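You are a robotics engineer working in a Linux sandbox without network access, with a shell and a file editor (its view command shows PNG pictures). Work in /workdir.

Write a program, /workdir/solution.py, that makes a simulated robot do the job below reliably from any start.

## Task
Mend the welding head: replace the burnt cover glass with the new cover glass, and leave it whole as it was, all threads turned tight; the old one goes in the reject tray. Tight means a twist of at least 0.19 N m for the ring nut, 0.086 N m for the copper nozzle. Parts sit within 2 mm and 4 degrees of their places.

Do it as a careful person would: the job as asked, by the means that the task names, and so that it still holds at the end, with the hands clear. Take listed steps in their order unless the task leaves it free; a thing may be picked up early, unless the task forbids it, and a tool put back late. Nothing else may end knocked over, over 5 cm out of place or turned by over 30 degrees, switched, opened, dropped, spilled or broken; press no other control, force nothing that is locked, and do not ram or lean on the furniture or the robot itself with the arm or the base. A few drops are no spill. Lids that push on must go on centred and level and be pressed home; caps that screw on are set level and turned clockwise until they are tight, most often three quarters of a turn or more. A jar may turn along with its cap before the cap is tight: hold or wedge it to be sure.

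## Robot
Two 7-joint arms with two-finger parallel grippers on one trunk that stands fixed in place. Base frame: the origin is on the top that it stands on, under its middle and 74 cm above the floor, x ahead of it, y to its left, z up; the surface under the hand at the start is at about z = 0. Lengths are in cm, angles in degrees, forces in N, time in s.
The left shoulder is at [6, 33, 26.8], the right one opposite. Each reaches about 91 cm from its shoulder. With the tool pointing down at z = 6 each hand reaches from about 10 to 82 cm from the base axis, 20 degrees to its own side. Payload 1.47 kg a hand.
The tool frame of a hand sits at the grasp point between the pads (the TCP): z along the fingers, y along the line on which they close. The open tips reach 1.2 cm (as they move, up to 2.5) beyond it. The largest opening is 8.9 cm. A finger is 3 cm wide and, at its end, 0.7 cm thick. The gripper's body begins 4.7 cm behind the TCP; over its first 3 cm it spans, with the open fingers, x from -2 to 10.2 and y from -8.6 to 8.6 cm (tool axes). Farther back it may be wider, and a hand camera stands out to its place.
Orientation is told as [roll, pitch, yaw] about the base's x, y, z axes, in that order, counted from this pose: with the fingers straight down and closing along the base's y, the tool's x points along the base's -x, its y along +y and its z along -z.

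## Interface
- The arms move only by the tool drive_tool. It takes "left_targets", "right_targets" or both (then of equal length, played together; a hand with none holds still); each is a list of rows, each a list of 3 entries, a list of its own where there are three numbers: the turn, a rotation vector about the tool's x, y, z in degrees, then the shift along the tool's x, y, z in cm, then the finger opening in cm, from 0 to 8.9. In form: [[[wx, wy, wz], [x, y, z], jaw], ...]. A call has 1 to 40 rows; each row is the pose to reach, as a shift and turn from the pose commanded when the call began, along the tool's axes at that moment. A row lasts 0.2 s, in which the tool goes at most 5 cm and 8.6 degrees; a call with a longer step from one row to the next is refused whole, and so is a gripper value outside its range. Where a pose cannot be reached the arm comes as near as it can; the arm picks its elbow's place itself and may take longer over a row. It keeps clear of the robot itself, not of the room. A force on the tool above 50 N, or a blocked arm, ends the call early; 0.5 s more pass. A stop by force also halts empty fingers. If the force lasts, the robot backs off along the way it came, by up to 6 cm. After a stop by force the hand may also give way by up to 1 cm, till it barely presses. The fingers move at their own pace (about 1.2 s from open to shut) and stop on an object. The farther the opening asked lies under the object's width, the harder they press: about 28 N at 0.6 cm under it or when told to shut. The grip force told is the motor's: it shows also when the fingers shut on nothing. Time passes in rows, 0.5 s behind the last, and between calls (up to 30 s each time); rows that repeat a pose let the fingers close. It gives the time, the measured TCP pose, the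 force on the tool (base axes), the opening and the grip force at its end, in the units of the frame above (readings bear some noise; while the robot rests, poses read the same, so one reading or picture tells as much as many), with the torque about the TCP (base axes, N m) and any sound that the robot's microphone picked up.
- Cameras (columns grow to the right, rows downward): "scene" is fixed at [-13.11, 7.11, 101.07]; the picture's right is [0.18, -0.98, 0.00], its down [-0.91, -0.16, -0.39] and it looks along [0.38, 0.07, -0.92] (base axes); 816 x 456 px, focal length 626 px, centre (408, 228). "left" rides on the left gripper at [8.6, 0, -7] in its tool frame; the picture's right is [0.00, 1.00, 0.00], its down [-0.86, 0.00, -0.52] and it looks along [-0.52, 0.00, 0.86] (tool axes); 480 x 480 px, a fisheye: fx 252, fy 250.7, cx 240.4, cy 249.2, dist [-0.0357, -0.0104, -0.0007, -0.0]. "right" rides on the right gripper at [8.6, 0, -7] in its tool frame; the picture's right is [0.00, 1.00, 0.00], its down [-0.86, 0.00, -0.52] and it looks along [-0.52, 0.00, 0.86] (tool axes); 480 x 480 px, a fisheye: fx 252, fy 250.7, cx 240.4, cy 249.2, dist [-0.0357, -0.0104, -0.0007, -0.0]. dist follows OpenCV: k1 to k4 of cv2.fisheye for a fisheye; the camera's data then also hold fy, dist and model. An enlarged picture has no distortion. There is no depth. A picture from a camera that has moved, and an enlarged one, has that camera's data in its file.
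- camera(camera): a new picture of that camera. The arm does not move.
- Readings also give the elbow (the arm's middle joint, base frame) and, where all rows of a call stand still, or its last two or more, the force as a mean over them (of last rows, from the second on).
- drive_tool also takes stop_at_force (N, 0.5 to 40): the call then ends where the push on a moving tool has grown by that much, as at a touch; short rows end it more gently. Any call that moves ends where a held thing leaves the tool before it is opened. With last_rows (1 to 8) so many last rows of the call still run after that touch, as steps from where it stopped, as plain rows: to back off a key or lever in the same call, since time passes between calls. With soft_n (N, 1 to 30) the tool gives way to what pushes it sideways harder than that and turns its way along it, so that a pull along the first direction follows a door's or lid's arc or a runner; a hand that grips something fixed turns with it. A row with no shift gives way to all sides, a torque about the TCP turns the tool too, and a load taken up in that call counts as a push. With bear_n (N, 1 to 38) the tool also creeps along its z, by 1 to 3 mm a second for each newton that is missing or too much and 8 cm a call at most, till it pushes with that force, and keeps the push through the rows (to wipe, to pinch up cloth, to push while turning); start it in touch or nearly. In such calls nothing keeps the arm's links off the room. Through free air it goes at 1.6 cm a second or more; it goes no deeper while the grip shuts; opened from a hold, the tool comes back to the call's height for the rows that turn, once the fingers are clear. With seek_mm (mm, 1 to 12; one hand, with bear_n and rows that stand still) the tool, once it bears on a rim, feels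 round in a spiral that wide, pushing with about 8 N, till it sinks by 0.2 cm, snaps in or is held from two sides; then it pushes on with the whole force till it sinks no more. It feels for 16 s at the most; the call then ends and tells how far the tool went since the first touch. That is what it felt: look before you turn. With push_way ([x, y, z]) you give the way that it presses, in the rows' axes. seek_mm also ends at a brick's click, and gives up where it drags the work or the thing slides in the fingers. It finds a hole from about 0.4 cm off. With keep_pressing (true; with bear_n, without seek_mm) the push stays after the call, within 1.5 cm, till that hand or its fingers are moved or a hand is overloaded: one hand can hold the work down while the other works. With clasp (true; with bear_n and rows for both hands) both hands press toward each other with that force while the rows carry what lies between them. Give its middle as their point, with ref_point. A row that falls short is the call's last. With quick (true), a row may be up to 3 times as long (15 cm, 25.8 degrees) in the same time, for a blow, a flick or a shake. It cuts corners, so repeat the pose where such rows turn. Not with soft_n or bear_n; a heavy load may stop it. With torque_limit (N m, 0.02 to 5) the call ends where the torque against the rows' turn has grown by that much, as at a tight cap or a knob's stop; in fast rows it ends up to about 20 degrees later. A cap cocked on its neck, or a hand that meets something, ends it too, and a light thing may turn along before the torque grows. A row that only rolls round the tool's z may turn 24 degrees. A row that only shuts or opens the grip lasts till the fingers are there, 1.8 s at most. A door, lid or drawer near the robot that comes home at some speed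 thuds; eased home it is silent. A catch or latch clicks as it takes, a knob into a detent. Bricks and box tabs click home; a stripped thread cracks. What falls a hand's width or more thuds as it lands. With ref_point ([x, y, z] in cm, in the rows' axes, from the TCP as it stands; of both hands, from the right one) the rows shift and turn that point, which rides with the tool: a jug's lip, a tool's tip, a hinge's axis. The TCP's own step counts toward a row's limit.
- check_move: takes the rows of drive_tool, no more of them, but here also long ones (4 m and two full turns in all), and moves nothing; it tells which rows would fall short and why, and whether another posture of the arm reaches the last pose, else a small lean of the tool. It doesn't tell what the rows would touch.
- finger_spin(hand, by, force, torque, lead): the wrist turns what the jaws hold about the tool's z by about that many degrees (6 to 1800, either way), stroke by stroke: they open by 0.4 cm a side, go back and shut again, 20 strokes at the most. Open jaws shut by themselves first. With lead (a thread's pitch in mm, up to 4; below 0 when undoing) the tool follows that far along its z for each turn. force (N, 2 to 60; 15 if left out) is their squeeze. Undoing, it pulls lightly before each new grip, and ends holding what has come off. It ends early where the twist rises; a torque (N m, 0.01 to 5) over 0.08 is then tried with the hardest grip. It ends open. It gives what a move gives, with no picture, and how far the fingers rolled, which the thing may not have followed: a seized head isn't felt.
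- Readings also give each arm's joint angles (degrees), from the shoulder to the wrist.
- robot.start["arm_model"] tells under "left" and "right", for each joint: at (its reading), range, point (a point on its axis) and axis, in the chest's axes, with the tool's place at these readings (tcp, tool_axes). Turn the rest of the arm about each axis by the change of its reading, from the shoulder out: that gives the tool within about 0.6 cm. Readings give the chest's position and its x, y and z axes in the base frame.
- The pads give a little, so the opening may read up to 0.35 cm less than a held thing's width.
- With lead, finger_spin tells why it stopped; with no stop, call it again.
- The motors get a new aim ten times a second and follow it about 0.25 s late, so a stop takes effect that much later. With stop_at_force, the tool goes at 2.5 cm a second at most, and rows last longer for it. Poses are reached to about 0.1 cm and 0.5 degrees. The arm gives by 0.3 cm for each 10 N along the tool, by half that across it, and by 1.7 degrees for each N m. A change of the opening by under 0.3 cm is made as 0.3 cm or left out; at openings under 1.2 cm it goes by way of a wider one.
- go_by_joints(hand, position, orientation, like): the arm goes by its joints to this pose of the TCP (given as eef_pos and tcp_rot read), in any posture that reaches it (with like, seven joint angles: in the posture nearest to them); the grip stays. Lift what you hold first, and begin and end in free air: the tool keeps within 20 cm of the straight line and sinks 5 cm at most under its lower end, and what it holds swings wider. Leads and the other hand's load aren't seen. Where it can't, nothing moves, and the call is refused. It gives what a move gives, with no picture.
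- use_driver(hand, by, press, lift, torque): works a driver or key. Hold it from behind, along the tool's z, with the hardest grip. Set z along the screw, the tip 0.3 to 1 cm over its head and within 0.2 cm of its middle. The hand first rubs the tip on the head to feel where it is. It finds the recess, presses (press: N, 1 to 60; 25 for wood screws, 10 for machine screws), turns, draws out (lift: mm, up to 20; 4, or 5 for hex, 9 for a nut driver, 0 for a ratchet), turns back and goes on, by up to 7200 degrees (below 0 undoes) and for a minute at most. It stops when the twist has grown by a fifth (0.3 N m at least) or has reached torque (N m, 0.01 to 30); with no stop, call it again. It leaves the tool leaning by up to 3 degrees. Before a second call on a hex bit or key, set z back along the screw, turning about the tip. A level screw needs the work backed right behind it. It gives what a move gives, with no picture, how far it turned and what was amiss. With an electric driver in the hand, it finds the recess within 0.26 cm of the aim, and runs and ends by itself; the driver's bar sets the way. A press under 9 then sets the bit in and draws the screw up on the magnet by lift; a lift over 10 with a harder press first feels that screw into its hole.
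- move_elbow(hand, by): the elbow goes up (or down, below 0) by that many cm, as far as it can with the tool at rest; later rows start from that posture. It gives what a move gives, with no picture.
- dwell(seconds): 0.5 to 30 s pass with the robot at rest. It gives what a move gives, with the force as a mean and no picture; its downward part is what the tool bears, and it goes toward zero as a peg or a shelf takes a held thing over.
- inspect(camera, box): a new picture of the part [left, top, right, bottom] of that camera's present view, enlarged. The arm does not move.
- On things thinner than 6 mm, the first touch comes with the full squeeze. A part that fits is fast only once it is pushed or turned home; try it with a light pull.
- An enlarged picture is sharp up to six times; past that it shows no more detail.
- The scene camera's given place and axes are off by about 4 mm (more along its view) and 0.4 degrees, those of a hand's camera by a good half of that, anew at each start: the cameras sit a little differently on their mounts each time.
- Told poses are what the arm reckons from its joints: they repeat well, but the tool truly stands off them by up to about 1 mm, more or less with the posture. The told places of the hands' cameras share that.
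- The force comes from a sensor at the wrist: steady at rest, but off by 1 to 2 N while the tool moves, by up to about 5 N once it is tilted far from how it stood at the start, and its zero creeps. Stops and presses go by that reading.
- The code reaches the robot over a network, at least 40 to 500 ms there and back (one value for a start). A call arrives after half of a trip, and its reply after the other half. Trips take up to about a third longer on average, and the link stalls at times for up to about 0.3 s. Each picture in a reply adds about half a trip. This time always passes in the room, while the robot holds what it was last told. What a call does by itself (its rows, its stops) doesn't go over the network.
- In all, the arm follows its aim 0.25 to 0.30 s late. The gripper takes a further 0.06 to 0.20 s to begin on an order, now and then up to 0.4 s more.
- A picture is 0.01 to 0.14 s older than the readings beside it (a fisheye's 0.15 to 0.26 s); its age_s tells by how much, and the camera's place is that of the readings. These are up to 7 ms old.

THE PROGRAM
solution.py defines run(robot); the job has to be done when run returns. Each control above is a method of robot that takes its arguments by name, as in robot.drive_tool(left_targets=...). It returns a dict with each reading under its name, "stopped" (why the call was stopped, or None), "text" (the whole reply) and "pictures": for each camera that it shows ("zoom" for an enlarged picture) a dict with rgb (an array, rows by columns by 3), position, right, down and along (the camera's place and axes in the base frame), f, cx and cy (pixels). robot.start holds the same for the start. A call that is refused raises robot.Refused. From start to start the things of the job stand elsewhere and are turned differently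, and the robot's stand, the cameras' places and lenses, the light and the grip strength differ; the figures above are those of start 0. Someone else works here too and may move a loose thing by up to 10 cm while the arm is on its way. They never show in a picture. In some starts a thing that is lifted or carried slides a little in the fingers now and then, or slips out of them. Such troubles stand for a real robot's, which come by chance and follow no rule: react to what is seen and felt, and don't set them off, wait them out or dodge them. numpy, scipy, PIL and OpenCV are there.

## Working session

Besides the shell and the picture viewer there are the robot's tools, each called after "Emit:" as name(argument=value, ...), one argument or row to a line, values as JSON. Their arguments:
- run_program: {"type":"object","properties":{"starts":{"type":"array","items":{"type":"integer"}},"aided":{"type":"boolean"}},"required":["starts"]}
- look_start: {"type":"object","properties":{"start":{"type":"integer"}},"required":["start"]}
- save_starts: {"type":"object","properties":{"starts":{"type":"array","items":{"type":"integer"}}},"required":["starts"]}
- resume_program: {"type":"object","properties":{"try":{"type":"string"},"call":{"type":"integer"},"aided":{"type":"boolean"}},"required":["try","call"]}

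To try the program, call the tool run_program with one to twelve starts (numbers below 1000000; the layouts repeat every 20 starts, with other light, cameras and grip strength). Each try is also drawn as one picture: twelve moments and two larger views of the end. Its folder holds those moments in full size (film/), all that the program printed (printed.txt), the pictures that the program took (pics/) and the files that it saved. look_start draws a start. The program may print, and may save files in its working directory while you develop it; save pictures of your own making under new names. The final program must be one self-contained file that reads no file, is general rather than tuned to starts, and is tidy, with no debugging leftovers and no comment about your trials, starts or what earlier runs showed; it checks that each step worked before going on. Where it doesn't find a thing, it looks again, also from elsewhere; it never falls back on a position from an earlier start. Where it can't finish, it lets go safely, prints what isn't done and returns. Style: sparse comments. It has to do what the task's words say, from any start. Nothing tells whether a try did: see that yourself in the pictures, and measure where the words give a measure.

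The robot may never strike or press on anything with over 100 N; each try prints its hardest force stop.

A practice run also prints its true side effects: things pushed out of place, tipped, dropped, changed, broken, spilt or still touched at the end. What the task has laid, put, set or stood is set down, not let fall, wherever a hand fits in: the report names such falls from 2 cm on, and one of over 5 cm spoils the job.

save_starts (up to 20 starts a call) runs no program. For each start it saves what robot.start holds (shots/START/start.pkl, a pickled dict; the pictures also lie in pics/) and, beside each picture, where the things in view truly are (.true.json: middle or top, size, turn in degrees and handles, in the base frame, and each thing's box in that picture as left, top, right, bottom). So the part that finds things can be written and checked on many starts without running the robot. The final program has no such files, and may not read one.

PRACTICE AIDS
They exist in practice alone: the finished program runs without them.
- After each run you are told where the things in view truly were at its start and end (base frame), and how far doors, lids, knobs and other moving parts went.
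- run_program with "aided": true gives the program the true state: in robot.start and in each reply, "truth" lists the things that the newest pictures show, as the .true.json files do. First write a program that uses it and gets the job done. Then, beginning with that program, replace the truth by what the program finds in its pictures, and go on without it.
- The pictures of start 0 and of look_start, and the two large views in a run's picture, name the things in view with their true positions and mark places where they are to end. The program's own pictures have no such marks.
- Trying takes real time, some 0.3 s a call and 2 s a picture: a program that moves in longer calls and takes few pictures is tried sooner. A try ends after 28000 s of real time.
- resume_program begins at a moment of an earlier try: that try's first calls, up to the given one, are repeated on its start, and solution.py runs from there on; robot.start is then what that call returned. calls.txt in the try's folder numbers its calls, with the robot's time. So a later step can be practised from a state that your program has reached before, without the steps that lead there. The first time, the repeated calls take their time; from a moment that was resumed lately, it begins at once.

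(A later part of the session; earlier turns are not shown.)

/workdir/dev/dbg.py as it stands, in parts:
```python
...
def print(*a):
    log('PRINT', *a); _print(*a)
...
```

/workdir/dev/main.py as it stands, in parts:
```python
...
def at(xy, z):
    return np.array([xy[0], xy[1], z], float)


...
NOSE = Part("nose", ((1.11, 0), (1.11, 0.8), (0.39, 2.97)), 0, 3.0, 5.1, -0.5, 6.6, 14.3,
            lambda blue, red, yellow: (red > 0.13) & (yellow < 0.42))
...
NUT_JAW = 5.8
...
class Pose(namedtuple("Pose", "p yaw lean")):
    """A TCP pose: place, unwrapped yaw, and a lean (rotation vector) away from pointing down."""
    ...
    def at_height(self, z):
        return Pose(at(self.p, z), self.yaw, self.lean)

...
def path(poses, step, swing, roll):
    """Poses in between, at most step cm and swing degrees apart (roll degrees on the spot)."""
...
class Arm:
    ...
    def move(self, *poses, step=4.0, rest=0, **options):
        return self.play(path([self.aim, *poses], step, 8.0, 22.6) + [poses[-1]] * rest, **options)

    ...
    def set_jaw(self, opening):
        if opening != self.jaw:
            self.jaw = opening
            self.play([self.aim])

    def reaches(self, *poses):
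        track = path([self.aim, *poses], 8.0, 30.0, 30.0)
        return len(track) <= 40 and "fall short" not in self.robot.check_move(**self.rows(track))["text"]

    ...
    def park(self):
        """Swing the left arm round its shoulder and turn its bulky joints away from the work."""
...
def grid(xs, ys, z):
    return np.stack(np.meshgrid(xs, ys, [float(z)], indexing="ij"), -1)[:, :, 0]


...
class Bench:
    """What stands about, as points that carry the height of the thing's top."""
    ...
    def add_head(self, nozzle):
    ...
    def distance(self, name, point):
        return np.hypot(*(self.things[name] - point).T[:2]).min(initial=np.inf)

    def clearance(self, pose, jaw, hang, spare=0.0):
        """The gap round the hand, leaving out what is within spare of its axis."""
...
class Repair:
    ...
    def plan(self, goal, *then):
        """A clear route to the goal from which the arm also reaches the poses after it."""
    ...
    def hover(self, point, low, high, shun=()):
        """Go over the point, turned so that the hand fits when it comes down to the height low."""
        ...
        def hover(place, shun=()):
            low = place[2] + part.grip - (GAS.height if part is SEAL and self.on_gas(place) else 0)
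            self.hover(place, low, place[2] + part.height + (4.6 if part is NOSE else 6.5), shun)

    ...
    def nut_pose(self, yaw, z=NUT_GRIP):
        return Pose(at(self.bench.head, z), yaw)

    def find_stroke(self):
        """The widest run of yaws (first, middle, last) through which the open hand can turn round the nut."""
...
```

Emit:
run_program(
  starts=[112,113,114,115,116,117,118,119,134,138,154,158],
)

```text
start 112: the program ran to its end; ended at 311 s after 224 calls; force stops 0; side effects: none; picture: runs/040_start112/film.png
truly, at the start (base frame, cm): new cover glass middle [17.3, 15.8, 0.8], turned -164.0 degrees; nose cone middle [27.0, 25.0, 11.4], turned -90.0 degrees; spatter shield middle [27.0, 25.0, 13.9], turned -90.0 degrees; ring nut middle [27.0, 25.0, 9.0], turned -90.0 degrees; copper nozzle middle [27.0, 25.0, 15.8], turned -90.0 degrees; reject tray top [29.9, 3.6, 0.4], turned 62.0 degrees; reject tray middle [29.9, 3.6, 1.3], turned 62.0 degrees; leaflet middle [52.8, 21.3, 13.3], turned -79.0 degrees
truly, at the end (base frame, cm): new cover glass middle [27.0, 25.0, 7.7], turned -116.0 degrees; nose cone middle [27.0, 25.0, 11.4], turned -91.0 degrees; spatter shield middle [27.0, 25.0, 13.9], turned -91.0 degrees; ring nut middle [27.0, 25.0, 9.0], turned -116.0 degrees; copper nozzle middle [27.0, 25.0, 15.8], turned -91.0 degrees; burnt cover glass middle [30.0, 3.7, 1.2], turned -107.0 degrees; reject tray top [29.9, 3.6, 0.4], turned 62.0 degrees; leaflet middle [52.8, 21.3, 13.3], turned -79.0 degrees; reject tray middle [29.9, 3.6, 1.3], turned 62.0 degrees
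The cover glass is replaced and the ring nut is tight.

start 113: the program ran to its end; ended at 341 s after 218 calls; force stops 0; side effects: none; picture: runs/040_start113/film.png
truly, at the start (base frame, cm): new cover glass middle [23.2, 10.2, 0.8], turned -129.0 degrees; nose cone middle [27.0, 20.0, 11.4], turned -90.0 degrees; spatter shield middle [27.0, 20.0, 13.9], turned -90.0 degrees; ring nut middle [27.0, 20.0, 9.0], turned -90.0 degrees; copper nozzle middle [27.0, 20.0, 15.8], turned -90.0 degrees; reject tray top [31.9, -1.4, 0.4], turned -116.0 degrees; leaflet middle [51.4, 11.7, 13.3], turned -85.0 degrees; reject tray middle [31.9, -1.4, 1.3], turned -116.0 degrees
truly, at the end (base frame, cm): new cover glass middle [27.0, 20.0, 7.7], turned -159.0 degrees; nose cone middle [27.0, 20.0, 11.4], turned -91.0 degrees; spatter shield middle [27.0, 20.0, 13.9], turned -91.0 degrees; ring nut middle [27.0, 20.0, 9.0], turned -118.0 degrees; copper nozzle middle [27.0, 20.0, 15.8], turned -91.0 degrees; burnt cover glass middle [32.0, -1.4, 1.2], turned -121.0 degrees; reject tray top [31.9, -1.4, 0.4], turned -116.0 degrees; leaflet middle [51.4, 11.7, 13.3], turned -85.0 degrees; reject tray middle [31.9, -1.4, 1.3], turned -116.0 degrees
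The cover glass is replaced and the ring nut is tight.

start 114: the program ran to its end; ended at 456 s after 327 calls; force stops 0; side effects: none; picture: runs/040_start114/film.png
truly, at the start (base frame, cm): new cover glass middle [4.6, 10.3, 0.8], turned 76.0 degrees; nose cone middle [12.0, 20.0, 11.4], turned -90.0 degrees; spatter shield middle [12.0, 20.0, 13.9], turned -90.0 degrees; ring nut middle [12.0, 20.0, 9.0], turned -90.0 degrees; copper nozzle middle [12.0, 20.0, 15.8], turned -90.0 degrees; reject tray top [12.6, 0.5, 0.4], turned -90.0 degrees; bench bin middle [43.0, 62.0, 4.3], turned -90.0 degrees; leaflet middle [38.3, 17.9, 13.3], turned -94.0 degrees; bench bin middle [43.0, 78.0, 4.3], turned -93.0 degrees; reject tray middle [12.6, 0.5, 1.3], turned -90.0 degrees
truly, at the end (base frame, cm): new cover glass middle [12.0, 20.0, 7.7], turned -178.0 degrees; nose cone middle [12.0, 20.0, 11.4], turned -105.0 degrees; spatter shield middle [12.0, 20.0, 13.9], turned -105.0 degrees; ring nut middle [12.0, 20.0, 9.0], turned -105.0 degrees; copper nozzle middle [12.0, 20.0, 15.8], turned -105.0 degrees; burnt cover glass middle [12.9, 0.6, 1.2], turned 75.0 degrees; reject tray top [12.6, 0.5, 0.4], turned -90.0 degrees; leaflet middle [38.3, 17.9, 13.3], turned -94.0 degrees; reject tray middle [12.6, 0.5, 1.3], turned -90.0 degrees
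The cover glass is replaced and the ring nut is tight.

start 115: the program ran to its end; ended at 303 s after 234 calls; force stops 0; side effects: none; picture: runs/040_start115/film.png
truly, at the start (base frame, cm): new cover glass middle [15.2, -8.7, 0.8], turned -114.0 degrees; nose cone middle [27.0, 10.0, 11.4], turned -90.0 degrees; spatter shield middle [27.0, 10.0, 13.9], turned -90.0 degrees; ring nut middle [27.0, 10.0, 9.0], turned -90.0 degrees; copper nozzle middle [27.0, 10.0, 15.8], turned -90.0 degrees; reject tray top [30.2, -9.7, 0.4], turned 36.0 degrees; leaflet middle [56.7, 9.0, 13.3], turned -88.0 degrees; reject tray middle [30.2, -9.7, 1.3], turned 36.0 degrees
truly, at the end (base frame, cm): new cover glass middle [27.0, 10.0, 7.7], turned -109.0 degrees; nose cone middle [27.1, 10.0, 11.4], turned -91.0 degrees; spatter shield middle [27.1, 10.0, 13.9], turned -91.0 degrees; ring nut middle [27.0, 10.0, 9.0], turned -118.0 degrees; copper nozzle middle [27.1, 10.0, 15.8], turned -91.0 degrees; burnt cover glass middle [30.4, -9.8, 1.2], turned -91.0 degrees; reject tray top [30.2, -9.7, 0.4], turned 36.0 degrees; reject tray middle [30.2, -9.7, 1.3], turned 36.0 degrees; leaflet middle [56.7, 9.0, 13.3], turned -88.0 degrees
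The cover glass is replaced and the ring nut is tight.

start 116: the program ran to its end; ended at 303 s after 215 calls; force stops 0; side effects: none; picture: runs/040_start116/film.png
truly, at the start (base frame, cm): new cover glass middle [16.0, -10.6, 0.8], turned 113.0 degrees; nose cone middle [32.0, 15.0, 11.4], turned -90.0 degrees; spatter shield middle [32.0, 15.0, 13.9], turned -90.0 degrees; ring nut middle [32.0, 15.0, 9.0], turned -90.0 degrees; copper nozzle middle [32.0, 15.0, 15.8], turned -90.0 degrees; reject tray top [37.0, -3.9, 0.4], turned -125.0 degrees; reject tray middle [37.0, -3.9, 1.3], turned -125.0 degrees; leaflet middle [58.8, 12.4, 13.3], turned -91.0 degrees
truly, at the end (base frame, cm): new cover glass middle [32.0, 15.0, 7.7], turned 112.0 degrees; nose cone middle [32.0, 15.0, 11.4], turned -90.0 degrees; spatter shield middle [32.0, 15.0, 13.9], turned -90.0 degrees; ring nut middle [32.0, 15.0, 9.0], turned -120.0 degrees; copper nozzle middle [32.0, 15.0, 15.8], turned -90.0 degrees; burnt cover glass middle [37.1, -3.8, 1.2], turned -90.0 degrees; reject tray top [37.0, -3.8, 0.4], turned -125.0 degrees; leaflet middle [58.8, 12.4, 13.3], turned -91.0 degrees; reject tray middle [37.0, -3.8, 1.3], turned -125.0 degrees
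The cover glass is replaced and the ring nut is tight.

start 117: the program ran to its end; ended at 291 s after 223 calls; force stops 0; side effects: none; picture: runs/040_start117/film.png
truly, at the start (base frame, cm): new cover glass middle [18.1, 5.2, 0.8], turned -49.0 degrees; nose cone middle [22.0, 20.0, 11.4], turned -90.0 degrees; spatter shield middle [22.0, 20.0, 13.9], turned -90.0 degrees; ring nut middle [22.0, 20.0, 9.0], turned -90.0 degrees; copper nozzle middle [22.0, 20.0, 15.8], turned -90.0 degrees; reject tray top [24.4, -9.4, 0.4], turned 125.0 degrees; leaflet middle [44.4, 29.9, 13.3], turned -81.0 degrees; reject tray middle [24.4, -9.4, 1.3], turned 125.0 degrees
truly, at the end (base frame, cm): new cover glass middle [22.0, 20.0, 7.7], turned -49.0 degrees; nose cone middle [22.1, 20.0, 11.4], turned -74.0 degrees; spatter shield middle [22.1, 20.0, 13.9], turned -74.0 degrees; ring nut middle [22.0, 20.0, 9.0], turned -103.0 degrees; copper nozzle middle [22.1, 20.0, 15.8], turned -74.0 degrees; burnt cover glass middle [24.4, -9.3, 1.2], turned -92.0 degrees; reject tray top [24.4, -9.4, 0.4], turned 125.0 degrees; leaflet middle [44.4, 29.9, 13.3], turned -81.0 degrees; reject tray middle [24.4, -9.4, 1.3], turned 125.0 degrees
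The cover glass is replaced and the ring nut is tight.

start 118: the program ran to its end; ended at 392 s after 260 calls; force stops 0; side effects: none; picture: runs/040_start118/film.png
truly, at the start (base frame, cm): new cover glass middle [3.5, -7.9, 0.8], turned -82.0 degrees; nose cone middle [17.0, 20.0, 11.4], turned -90.0 degrees; spatter shield middle [17.0, 20.0, 13.9], turned -90.0 degrees; ring nut middle [17.0, 20.0, 9.0], turned -90.0 degrees; copper nozzle middle [17.0, 20.0, 15.8], turned -90.0 degrees; reject tray top [27.8, -10.0, 0.4], turned -79.0 degrees; leaflet middle [41.2, 27.2, 13.3], turned -80.0 degrees; bench bin middle [48.0, 62.0, 4.3], turned -90.0 degrees; reject tray middle [27.8, -10.0, 1.3], turned -79.0 degrees
truly, at the end (base frame, cm): nose cone middle [17.0, 20.0, 11.4], turned -90.0 degrees; spatter shield middle [17.0, 20.0, 13.9], turned -90.0 degrees; ring nut middle [17.0, 20.0, 9.0], turned -117.0 degrees; copper nozzle middle [17.0, 20.0, 15.8], turned -90.0 degrees; burnt cover glass middle [28.1, -9.8, 1.2], turned -90.0 degrees; reject tray top [27.8, -9.9, 0.4], turned -79.0 degrees; leaflet middle [41.2, 27.2, 13.3], turned -80.0 degrees; reject tray middle [27.8, -9.9, 1.3], turned -79.0 degrees
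The cover glass is replaced and the ring nut is tight.

start 119: the program ran to its end; ended at 356 s after 228 calls; force stops 0; side effects: none; picture: runs/040_start119/film.png
truly, at the start (base frame, cm): new cover glass middle [37.2, -2.9, 0.8], turned -74.0 degrees; nose cone middle [32.0, 20.0, 11.4], turned -90.0 degrees; spatter shield middle [32.0, 20.0, 13.9], turned -90.0 degrees; ring nut middle [32.0, 20.0, 9.0], turned -90.0 degrees; copper nozzle middle [32.0, 20.0, 15.8], turned -90.0 degrees; reject tray top [38.6, -13.3, 0.4], turned -97.0 degrees; leaflet middle [54.8, 23.2, 13.3], turned -100.0 degrees; reject tray middle [38.6, -13.3, 1.3], turned -97.0 degrees
truly, at the end (base frame, cm): new cover glass middle [32.0, 20.0, 7.7], turned -105.0 degrees; nose cone middle [31.9, 20.0, 11.4], turned -91.0 degrees; spatter shield middle [31.9, 20.0, 13.9], turned -91.0 degrees; ring nut middle [32.0, 20.0, 9.0], turned -117.0 degrees; copper nozzle middle [31.9, 20.0, 15.8], turned -91.0 degrees; burnt cover glass middle [38.8, -13.4, 1.2], turned -90.0 degrees; reject tray top [38.6, -13.3, 0.4], turned -97.0 degrees; leaflet middle [54.8, 23.2, 13.3], turned -100.0 degrees; reject tray middle [38.6, -13.3, 1.3], turned -97.0 degrees
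The cover glass is replaced and the ring nut is tight.

start 134: the program ran to its end; ended at 327 s after 248 calls; force stops 0; side effects: none; picture: runs/040_start134/film.png
truly, at the start (base frame, cm): nose cone middle [12.0, 20.0, 11.4], turned -90.0 degrees; spatter shield middle [12.0, 20.0, 13.9], turned -90.0 degrees; ring nut middle [12.0, 20.0, 9.0], turned -90.0 degrees; copper nozzle middle [12.0, 20.0, 15.8], turned -90.0 degrees; reject tray top [12.6, 0.5, 0.4], turned -90.0 degrees; leaflet middle [38.3, 17.9, 13.3], turned -94.0 degrees; bench bin middle [43.0, 62.0, 4.3], turned -90.0 degrees
truly, at the end (base frame, cm): nose cone middle [12.0, 20.1, 11.4], turned -105.0 degrees; spatter shield middle [12.0, 20.1, 13.9], turned -105.0 degrees; ring nut middle [12.0, 20.0, 9.0], turned -85.0 degrees; copper nozzle middle [12.0, 20.1, 15.8], turned -105.0 degrees; burnt cover glass middle [12.8, 0.7, 1.2], turned 75.0 degrees; reject tray top [12.6, 0.5, 0.4], turned -90.0 degrees; leaflet middle [38.3, 17.9, 13.3], turned -94.0 degrees; reject tray middle [12.6, 0.5, 1.3], turned -90.0 degrees
The cover glass is replaced and the ring nut is tight.

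start 138: the program ran to its end; ended at 444 s after 295 calls; force stops 0; side effects: none; picture: runs/040_start138/film.png
truly, at the start (base frame, cm): new cover glass middle [3.5, -7.9, 0.8], turned -82.0 degrees; nose cone middle [17.0, 20.0, 11.4], turned -90.0 degrees; spatter shield middle [17.0, 20.0, 13.9], turned -90.0 degrees; ring nut middle [17.0, 20.0, 9.0], turned -90.0 degrees; copper nozzle middle [17.0, 20.0, 15.8], turned -90.0 degrees; reject tray top [27.8, -10.0, 0.4], turned -79.0 degrees; leaflet middle [41.2, 27.1, 13.3], turned -80.0 degrees; reject tray middle [27.8, -10.0, 1.3], turned -79.0 degrees; bench bin middle [48.0, 62.0, 4.3], turned -90.0 degrees
truly, at the end (base frame, cm): new cover glass middle [17.0, 20.0, 7.7], turned -163.0 degrees; nose cone middle [17.0, 20.0, 11.4], turned -75.0 degrees; spatter shield middle [17.0, 20.0, 13.9], turned -75.0 degrees; ring nut middle [17.0, 20.0, 9.0], turned -92.0 degrees; copper nozzle middle [17.0, 20.0, 15.8], turned -75.0 degrees; burnt cover glass middle [27.7, -10.1, 1.2], turned -91.0 degrees; reject tray top [27.8, -9.9, 0.4], turned -79.0 degrees; leaflet middle [41.2, 27.1, 13.3], turned -80.0 degrees; reject tray middle [27.8, -9.9, 1.3], turned -79.0 degrees
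Trying again: the nose slipped out of the fingers
The cover glass is replaced and the ring nut is tight.

start 154: the program ran to its end; ended at 346 s after 270 calls; force stops 0; side effects: none; picture: runs/040_start154/film.png
truly, at the start (base frame, cm): new cover glass middle [4.6, 10.3, 0.8], turned 76.0 degrees; nose cone middle [12.0, 20.0, 11.4], turned -90.0 degrees; spatter shield middle [12.0, 20.0, 13.9], turned -90.0 degrees; ring nut middle [12.0, 20.0, 9.0], turned -90.0 degrees; copper nozzle middle [12.0, 20.0, 15.8], turned -90.0 degrees; reject tray top [12.6, 0.5, 0.4], turned -90.0 degrees; leaflet middle [38.3, 17.9, 13.3], turned -94.0 degrees; bench bin middle [43.0, 62.0, 4.3], turned -90.0 degrees; bench bin middle [43.0, 78.0, 4.3], turned -93.0 degrees
truly, at the end (base frame, cm): new cover glass middle [12.0, 20.0, 7.7], turned 180.0 degrees; nose cone middle [12.0, 20.0, 11.4], turned -104.0 degrees; spatter shield middle [12.0, 20.0, 13.9], turned -104.0 degrees; ring nut middle [12.0, 20.0, 9.0], turned -97.0 degrees; copper nozzle middle [12.0, 20.0, 15.8], turned -104.0 degrees; burnt cover glass middle [12.4, 0.6, 1.2], turned 74.0 degrees; reject tray top [12.6, 0.5, 0.4], turned -90.0 degrees; leaflet middle [38.3, 17.9, 13.3], turned -94.0 degrees; reject tray middle [12.6, 0.5, 1.3], turned -90.0 degrees
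The cover glass is replaced and the ring nut is tight.

start 158: the program ran to its end; ended at 405 s after 271 calls; force stops 0; side effects: none; picture: runs/040_start158/film.png
truly, at the start (base frame, cm): new cover glass middle [3.5, -7.9, 0.8], turned -82.0 degrees; nose cone middle [17.0, 20.0, 11.4], turned -90.0 degrees; spatter shield middle [17.0, 20.0, 13.9], turned -90.0 degrees; ring nut middle [17.0, 20.0, 9.0], turned -90.0 degrees; copper nozzle middle [17.0, 20.0, 15.8], turned -90.0 degrees; reject tray top [27.8, -10.0, 0.4], turned -79.0 degrees; leaflet middle [41.2, 27.1, 13.3], turned -80.0 degrees; reject tray middle [27.8, -10.0, 1.3], turned -79.0 degrees
truly, at the end (base frame, cm): new cover glass middle [17.0, 20.0, 7.7], turned -162.0 degrees; nose cone middle [17.0, 20.0, 11.4], turned -91.0 degrees; spatter shield middle [17.0, 20.0, 13.9], turned -91.0 degrees; ring nut middle [17.0, 20.0, 9.0], turned -113.0 degrees; copper nozzle middle [17.0, 20.0, 15.8], turned -91.0 degrees; burnt cover glass middle [27.7, -9.8, 1.2], turned -90.0 degrees; reject tray top [27.8, -9.9, 0.4], turned -79.0 degrees; leaflet middle [41.2, 27.1, 13.3], turned -80.0 degrees; reject tray middle [27.8, -9.9, 1.3], turned -79.0 degrees
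The cover glass is replaced and the ring nut is tight.
```

View /workdir/runs/040_start118/film.png

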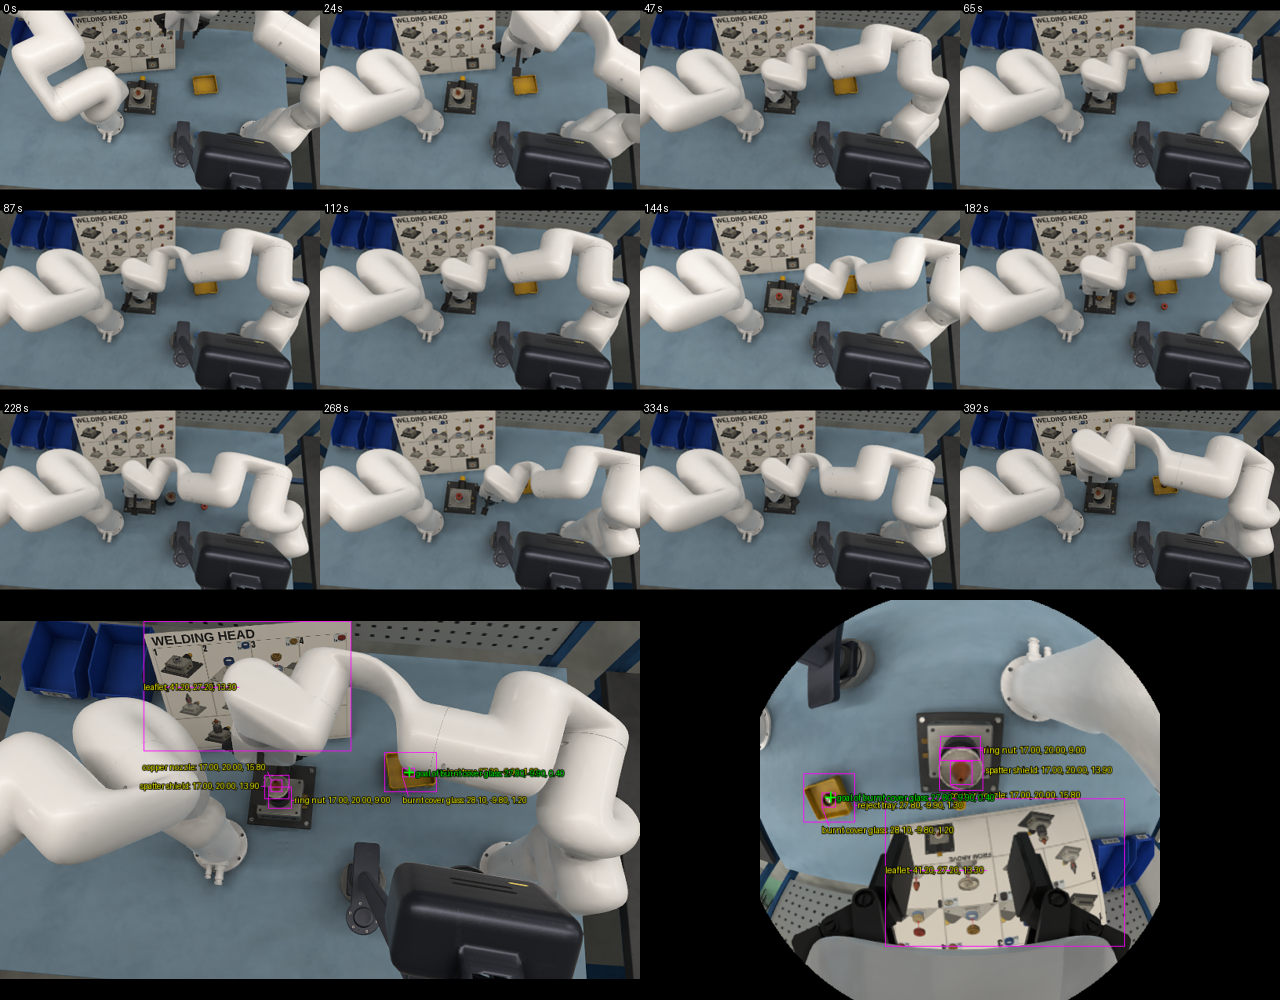

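```bash
cd /workdir && ls runs/040_start118 runs/040_start118/pics | grep -v json | tr '\n' ' '; echo; ls runs/040_start134/pics | grep -v json | tr '\n' ' '
```

```text
runs/040_start118: calls.txt film film.png pics printed.txt solution.py  runs/040_start118/pics: 000_left.png 000_right.png 000_scene.png 005_right.png 009_zoom.png 012_zoom.png 016_zoom.png 019_right.png 020_right.png 021_right.png 026_zoom.png 118_right.png 127_zoom.png 132_zoom.png 140_right.png 149_zoom.png 153_zoom.png 161_right.png 170_zoom.png 173_zoom.png 181_zoom.png 190_zoom.png 193_zoom.png 201_zoom.png 210_zoom.png 214_zoom.png 222_zoom.png 299_zoom.png 
000_left.png 000_right.png 000_scene.png 005_right.png 009_zoom.png 012_zoom.png 016_zoom.png 019_right.png 020_right.png 021_right.png 026_zoom.png 116_right.png 125_zoom.png 130_zoom.png 138_right.png 147_zoom.png 151_zoom.png 160_right.png 169_zoom.png 172_zoom.png 180_zoom.png 190_zoom.png 194_zoom.png 201_zoom.png 210_zoom.png 214_zoom.png 222_zoom.png 282_zoom.png 
```

```bash
cd /workdir && python3 - <<'E'
import cv2,numpy as np
rows=[]
for r,ns in (('040_start118',(173,181,190,193,214,299)),('040_start134',(172,180,190,194,214,282))):
    rows.append(np.hstack([cv2.resize(cv2.imread(f'runs/{r}/pics/{n}_zoom.png'),(210,210)) for n in ns]))
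cv2.imwrite('v.png',np.vstack(rows))
E
```

```text
(no output)
```

View /workdir/v.png

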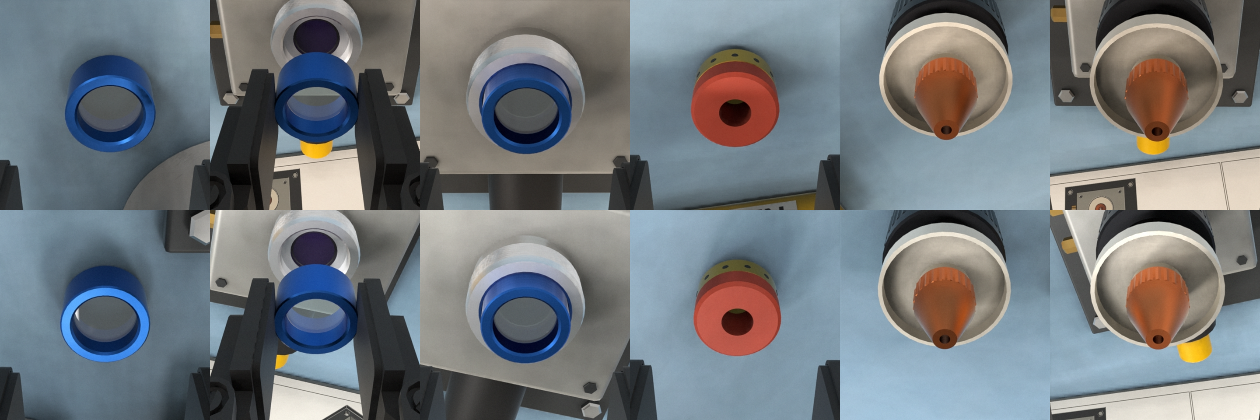

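```bash
cd /workdir && for f in dev/x1.py dev/x2.py dev/x4.py dev/x5.py dev/x6.py; do echo "== $f"; head -24 $f | cut -c1-170; done
```

```text
== dev/x1.py

def run(robot):
    arm=Arm(robot,'right')
    S=at(SHOULDER['right'],0)
    arm.move(Pose([22,-8,20],0))
    t=robot.check_move(**arm.rows(path([arm.aim,Pose([13.7,-17.8,14],-30),Pose([13.7,-17.8,3.8],-30)],8,30,30)))['text']; print([l for l in t.split('\n') if 'short' in l]
    for b in (20,60,95):
      for z in (20,14,10,3.4):
        out=[]
        for yaw in (-180,-120,-60):
          for lean in (0,8):
            best=None
            for r in range(22,9,-1):
                goal=Pose(S+r*heading(b)+UP*z,yaw,heading(b+90)*lean)
                if not arm.reaches(Pose(S+25*heading(b)+UP*z,yaw),goal): break
                best=r
            out.append(best)
        print(b,z,out)
== dev/x2.py

def run(robot):
    robot = _Spy(robot); job = Repair(robot); job.survey(); arm = job.arm
    arm.set_jaw(2.35)
    spot = job.bench.free_spots(job.overview)[0]; log('spot', spot)
    done = False
    for spot in job.bench.free_spots(job.overview)[:60:3]:
        for yaw in job.yaws(spot, 30):
            poses = [pitched(at(spot, 3), yaw, a) for a in PITCHES]
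            gaps = [job.bench.clearance(p, 4.2, 3) for p in poses]
            if min(gaps) > 2 and job.travel(Pose(at(spot, 14), yaw), *poses):
                done = True; break
        if done: break
    log('place', spot, yaw, gaps)
    for pitch in (0, -22, -30, 45, 60, 68, 74):
        job.touch_down(pitched(at(spot, 3.5), yaw, pitch), 3)
        log('TOUCH', pitch, arm.pos, arm.force, 'model', TIP*np.cos(np.radians(pitch)) + FINGER*abs(np.sin(np.radians(pitch))))
        if pitch == 68: robot.camera(camera='scene'); robot.camera(camera='right')
        job.rise(10)
    job.rise(25)
== dev/x4.py

# practice only: turn parts upside down on purpose
_locate = Repair.locate
_FLIP = [False]
def _fliplocate(self, part):
    foot, axis = _locate(self, part)
    return (foot + axis * part.height, -axis) if _FLIP[0] else (foot, axis)
Repair.locate = _fliplocate
_bring = Repair.bring
def _flipbring(self, pile, put):
    if pile == (BURNT,):
        _bring(self, (SEAL,), self.lay_aside)
        _FLIP[0] = True
        for part in (SEAL, GAS):
            log('DROP flip', part.name)
            try: self.stand_up(part)
            except Trouble as t: print('flip failed', t)
            self.fallen.add(part)
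        _FLIP[0] = False
        log('DROP flipped')
    return _bring(self, pile, put)
Repair.bring = _flipbring
== dev/x5.py

_bring = Repair.bring
def _flipglass(self, pile, put):
    if pile == (GLASS,) and not _FLIP[1:]:
        _FLIP.append(1)
        self.arm.set_jaw(4.2)
        foot = self.close_in(GLASS); self.eye.close(foot + UP * 0.8, 2.0)
        self.look_over(); 
        self.set_down_turned(*self.take_fallen(GLASS, foot + UP * 1.6, -UP))
        foot, axis = self.locate(GLASS); self.look_over()
        out = -heading(self._way)
        if axis @ out < 0: foot, axis = foot + axis * 1.6, -axis
        self.__class__._one = True
        self.set_down_turned(*self.take_fallen(GLASS, foot, axis)); self.fallen.add(GLASS)
        self.__class__._one = False
        foot = self.close_in(GLASS); self.eye.close(foot + UP * 0.8, 2.0)
    return _bring(self, pile, put)
_FLIP = [0]
_holds = Repair.holds_on
def _h(self, part, foot, axis):
    hs = _holds(self, part, foot, axis)
    if getattr(self, '_one', False): hs = [h for h in hs if -heading(h[0].yaw) @ axis > 0.5] or hs
    elif part is GLASS and axis[2] < -0.99: hs = [(h[0], h[1], 0, 68) for h in hs if np.linalg.norm(h[0].lean) > 10]
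    return hs
== dev/x6.py

# practice only: how secure is the grip on the nose
def _grips(self):
    self.survey(); self.bring((NOSE,), self.lay_aside)
    res = []
    for i in range(12):
        deeper = DEEPER
        self.arm.set_jaw(NOSE.width + 1.2)
        foot = self.close_in(NOSE)
        try:
            self.pick((NOSE,), foot - UP * deeper)
            self.arm.move(self.arm.aim.shifted((3, 0, 0)), self.arm.aim, rest=2); self.check_grip()
            res.append(round(self.arm.pos[2] - _STATE['truth']['ring nut'][0][2], 1))
            self.touch_down(self.over(foot, foot[2] + NOSE.grip - deeper), 1.2); self.leave(foot, 2)
        except Mishap as m:
            res.append('X'); self.back_off(NOSE)
    print(*res)
Repair.run = _grips
```

```bash
cd /workdir && cat > dev/x8.py <<'E'

def _leaflet(b, x0, yc):
    pts = grid(np.arange(x0, x0 + 20, 2), np.arange(yc - 18, yc + 19, 2), 0).reshape(-1, 3)
    pts[:, 2] = np.minimum(2 * (pts[:, 0] - x0 + 1), 27)
    b.things['leaflet'] = pts
def run(robot):
    job = Repair(robot); arm = job.arm
    Arm(robot, 'left').park()
    arm.move(Pose((25, 0, 30), 0), rest=1); arm.set_jaw(4.2)
    last = []
    def travel(goal, *then):
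        ok = job.plan(goal, *then) is not None
        if ok: last[:] = [goal]
        return ok
    job.travel = travel
    for hx in (7, 12, 17, 22, 27, 32, 37, 42):
        line = []
        for hy in (0, 5, 10, 15, 20, 25, 30, 35):
            if np.hypot(hx - 6, hy - 33) < 12 or (hx < 14 and hy < 12): line.append('      -       '); continue
            job.bench = b = Bench(); b.add_head(np.array([hx, hy, NOSE.home])); _leaflet(b, hx + 14, hy)
            n = sum(travel(Pose(at(b.head + (0.5, -2.5, 0), h), y)) for h, y in ((27, -30), (21.5, -30), (21.5, 55), (27, 55), (24, 10), (24, -70)))
            try: s = job.find_stroke(); s = f'{s[1]:.0f}/{np.ptp(s):.0f}'
            except Trouble: s = 'X'
            b.things.pop('nose')
            try: job.hover(b.head, 10.3, 15); y = f'{last[0].yaw:.0f}:{b.clearance(last[0].at_height(10.3), 4.2, 0, 2.8):.1f}'
            except Trouble: y = 'X'
            line.append(f'{n} {s} {y}'.ljust(18))
        print(hx, *line, sep=' | ')
    job.bench = b = Bench(); b.add_head(np.array([32, 25, NOSE.home])); _leaflet(b, 50, 25)
    for x in (-6, -3, 0, 3, 6, 9, 12, 15):
        line = ''
        for y in range(-27, 25, 3):
            if b.distance('mast', np.array([x, y, 0])) < 2 or b.distance('arms', np.array([x, y, 0])) < 2: line += '   . '; continue
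            try: job.hover(np.array([x, y, 0.]), 3.42, 8.1); line += f'{b.clearance(last[0].at_height(3.42), 4.2, 0, 2.8):4.1f} '
            except Trouble: line += '   X '
        print(f'{x:3d}', line)
    print('   ', ''.join(f'{y:4d} ' for y in range(-27, 25, 3)))
E
cat dev/main.py dev/x8.py > solution.py
```

```text
(no output)
```

Emit:
run_program(
  starts=[7],
  aided=true,
)

```text
start 7: the program ran to its end; ended at 613 s after 2938 calls; force stops 0; side effects: none; picture: runs/041_start7/film.png
truly, at the start (base frame, cm): new cover glass middle [39.8, 0.4, 0.8], turned 147.0 degrees; nose cone middle [32.0, 20.0, 11.4], turned -90.0 degrees; spatter shield middle [32.0, 20.0, 13.9], turned -90.0 degrees; ring nut middle [32.0, 20.0, 9.0], turned -90.0 degrees; copper nozzle middle [32.0, 20.0, 15.8], turned -90.0 degrees; reject tray top [40.9, -13.4, 0.4], turned -86.0 degrees; reject tray middle [40.9, -13.4, 1.3], turned -86.0 degrees; leaflet middle [62.2, 27.5, 13.3], turned -87.0 degrees
truly, at the end (base frame, cm): new cover glass middle [39.8, 0.4, 0.8], turned 147.0 degrees; nose cone middle [32.0, 20.0, 11.4], turned -90.0 degrees; spatter shield middle [32.0, 20.0, 13.9], turned -90.0 degrees; ring nut middle [32.0, 20.0, 9.0], turned -90.0 degrees; copper nozzle middle [32.0, 20.0, 15.8], turned -90.0 degrees; reject tray top [40.9, -13.4, 0.4], turned -86.0 degrees; reject tray middle [40.9, -13.4, 1.3], turned -86.0 degrees
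7 |       -        |       -        |       -        | 6 0/158 0:2.1      | 6 X X              |       -        |       -        |       -       
12 |       -        |       -        |       -        | 6 0/158 0:2.1      | 6 55/79 15:1.1     |       -        |       -        |       -       
17 | 6 0/158 0:2.1      | 6 0/158 0:2.1      | 6 0/158 0:2.1      | 6 0/158 0:2.1      | 6 0/79 0:2.1       | 4 X -180:0.8       |       -        |       -       
22 | 6 0/158 0:2.1      | 6 0/158 0:2.1      | 6 0/158 0:2.1      | 6 0/158 0:2.1      | 6 0/158 0:2.1      | 6 -200/158 15:2.1  | 5 -200/158 30:1.8  | 5 -200/146 -60:2.1
27 | 6 0/158 0:2.1      | 6 0/158 0:2.1      | 6 0/158 0:2.1      | 6 0/158 0:2.1      | 6 0/158 0:2.1      | 6 0/158 0:2.1      | 6 0/158 0:2.1      | 4 X 0:2.1         
32 | 6 0/158 0:2.1      | 6 0/158 0:2.1      | 6 0/158 0:2.1      | 6 0/158 0:2.1      | 6 0/158 0:2.1      | 6 0/158 0:2.1      | 6 0/158 0:2.1      | 0 X X             
37 | 6 0/158 0:2.1      | 6 0/158 0:2.1      | 6 0/158 0:2.1      | 6 0/158 0:2.1      | 6 0/158 0:2.1      | 6 0/158 0:2.1      | 4 X 0:2.1          | 0 X X             
42 | 6 0/158 0:2.1      | 6 0/158 0:2.1      | 6 0/158 0:2.1      | 6 0/158 0:2.1      | 6 0/158 0:2.1      | 6 0/158 0:2.1      | 0 X X              | 0 X X             
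 -6    X  3.7  5.5  4.6  3.5  1.6 -0.7    X    .    .    .    X    X    X  3.5  3.9  2.6  1.7 
 -3    X    X  3.9  4.2  3.5  2.5    X    .    .    .    .    .    X  2.5  3.5  2.9  1.5    X 
  0    .    X    X  4.1  3.5  1.8    X    .    .    .    .    .    X  1.8  3.5  2.2    X    X 
  3    .    X    X  4.9  3.5  2.0  0.6    .    .    .    .    .  0.6  2.0  3.5  2.0    X    X 
  6    .    X    X  5.0  3.5  1.6  1.3    X    .    .    .    X  1.7  1.6  3.5  2.0    X    X 
  9    .    X    X  4.9  3.9  2.3  2.0 -0.6    .    .    . -0.6  2.0  2.3  3.9  2.0    X    X 
 12    .    X  2.5  3.4  5.0  2.3  0.8  1.4  0.8  0.8  0.8  1.4  0.8  2.3  5.0  2.2    X    X 
 15    X    X  3.3  4.2  5.2  3.8  3.1  2.0  0.8  1.1  0.8  2.0  3.1  3.8  5.2  2.9  0.9    X 
     -27  -24  -21  -18  -15  -12   -9   -6   -3    0    3    6    9   12   15   18   21   24
```

```bash
cd /workdir && cat > dev/x9.py <<'E'

def _leaflet(b, x0, yc):
    pts = grid(np.arange(x0, x0 + 20, 2), np.arange(yc - 18, yc + 19, 2), 0).reshape(-1, 3)
    pts[:, 2] = np.minimum(2 * (pts[:, 0] - x0 + 1), 27)
    b.things['leaflet'] = pts
def run(robot):
    job = Repair(robot); arm = job.arm
    Arm(robot, 'left').park()
    arm.move(Pose((25, 0, 30), 0), rest=1); arm.set_jaw(NUT_JAW)
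    yaws = range(-280, 81, 20)
    print('       ', ''.join(f'{y:6d}' for y in yaws))
    for hx, hy in ((17, 25), (7, 20), (17, 30), (12, 20), (17, 20), (22, 25), (37, 30), (27, 35)):
        job.bench = b = Bench(); b.add_head(np.array([hx, hy, NOSE.home])); _leaflet(b, hx + 14, hy)
        line = ''
        for y in yaws:
            ok = arm.reaches(Pose((25, 0, 30), y), job.nut_pose(y, 21.5), job.nut_pose(y))
            line += f"{b.clearance(job.nut_pose(y), NUT_JAW, 0, spare=2.8):5.1f}{'+' if ok else 'x'}"
            if not ok and y in (-220, 40): why = robot.check_move(**arm.rows(path([arm.aim, Pose((25, 0, 30), y), job.nut_pose(y, 21.5), job.nut_pose(y)], 8, 30, 30)))['text']; print([l[:200] for l in why.split('\n') if 'short' in l][:1])
        print(f'{hx:3d} {hy:3d}', line)
E
cat dev/main.py dev/x9.py > solution.py
```

```text
(no output)
```

Emit:
run_program(
  starts=[14],
  aided=true,
)

```text
start 14: the program ran to its end; ended at 43 s after 164 calls; force stops 0; side effects: none; picture: runs/042_start14/film.png
truly, at the start (base frame, cm): new cover glass middle [4.6, 10.3, 0.8], turned 76.0 degrees; nose cone middle [12.0, 20.0, 11.4], turned -90.0 degrees; spatter shield middle [12.0, 20.0, 13.9], turned -90.0 degrees; ring nut middle [12.0, 20.0, 9.0], turned -90.0 degrees; copper nozzle middle [12.0, 20.0, 15.8], turned -90.0 degrees; reject tray top [12.6, 0.5, 0.4], turned -90.0 degrees; leaflet middle [38.3, 17.9, 13.3], turned -94.0 degrees; bench bin middle [43.0, 78.0, 4.3], turned -93.0 degrees; bench bin middle [43.0, 62.0, 4.3], turned -90.0 degrees
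truly, at the end (base frame, cm): new cover glass middle [4.6, 10.3, 0.8], turned 76.0 degrees; nose cone middle [12.0, 20.0, 11.4], turned -90.0 degrees; spatter shield middle [12.0, 20.0, 13.9], turned -90.0 degrees; ring nut middle [12.0, 20.0, 9.0], turned -90.0 degrees; copper nozzle middle [12.0, 20.0, 15.8], turned -90.0 degrees; reject tray top [12.6, 0.5, 0.4], turned -90.0 degrees; leaflet middle [38.3, 17.9, 13.3], turned -94.0 degrees; reject tray middle [12.6, 0.5, 1.3], turned -90.0 degrees
          -280  -260  -240  -220  -200  -180  -160  -140  -120  -100   -80   -60   -40   -20     0    20    40    60    80
['right hand would fall short: row 6, 7, 8 (row 6: the arm would meet the other arm; short by 2.3 cm and 0.0 degrees; no clear posture reaches the last pose from here; it does with the tool turned by [-']
 17  25  -0.1x  0.7+ -0.2+  0.1+  0.1+  0.8+ -0.2+ -0.0x -0.1x -0.1x  0.5+ -1.6x -2.3x -2.1x -0.8x -0.2+ -0.0x -0.1x -0.1x
  7  20  -0.4x -0.5x -0.1+ -0.0+ -0.6x -0.6x -0.6x -0.4+ -1.4x -2.0x -2.4x -2.1x -0.0+ -0.6x -0.6x -0.6x -0.4+  0.3x -0.4x
['right hand would fall short: row 13, 14, 15 (row 13: the arm would meet the other arm; short by 1.6 cm and 0.0 degrees; no clear posture reaches the last pose from here; it does with the tool turned b']
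['right hand would fall short: row 7, 8, 9 (row 7: the arm would meet the other arm; short by 4.7 cm and 0.0 degrees; no clear posture reaches the last pose from here)']
 17  30  -1.6x -1.7x -1.3x -1.6x -2.1x -1.6x -0.9x -1.3x -1.8x -1.6x -1.7x -1.3x -1.9x -2.3x -2.2x -2.3x -1.3x -1.8x -1.6x
['right hand would fall short: row 6, 7 (row 6: the arm would meet the other arm; short by 1.1 cm and 0.0 degrees; another posture of the arm reaches the last pose)']
 12  20   1.0+  0.6+  0.8+  0.6+  0.9+  0.5x  0.7x  0.7x  0.6+ -0.4x -2.1x -2.1x -1.4x  0.9+  0.5x  0.7x  0.7x  0.6+  1.0x
 17  20   2.4+  2.4+  3.3+  3.3+  2.8+  2.6+  2.9+  3.5+  2.6+  2.4+  1.1+ -0.1x -0.2x  0.6+  2.6+  2.9+  3.5+  2.6+  2.4x
 22  25   3.6+  2.9+  3.3+  3.9+  4.3+  3.4+  3.2+  3.2+  4.3+  3.6+  2.9+  1.7+  0.5+  0.7x  0.9+  3.2+  3.2+  4.3+  3.6x
['right hand would fall short: row 13 (row 13: the arm is stretched; short by 0.8 cm and 0.0 degrees; another posture of the arm reaches the last pose)']
['right hand would fall short: row 7 (row 7: the arm is stretched; short by 0.7 cm and 0.0 degrees; another posture of the arm reaches the last pose)']
 37  30   4.7x  4.7x  4.7x  4.7x  4.7x  4.7x  4.7x  4.7x  4.7x  4.7x  4.7x  4.7x  4.7x  4.7x  4.7x  4.7x  4.7x  4.7x  4.7x
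['right hand would fall short: row 13, 14 (row 13: the arm is stretched; short by 1.9 cm and 0.0 degrees; another posture of the arm reaches the last pose)']
['right hand would fall short: row 7, 8 (row 7: the arm is stretched; short by 1.9 cm and 0.0 degrees; another posture of the arm reaches the last pose)']
 27  35   4.7x  4.7x  4.7x  4.7x  4.7x  4.7x  4.7x  4.7x  4.7x  4.7x  4.7x  4.7x  4.7x  3.1x  3.9x  3.3x  4.1x  4.7x  4.7x
```

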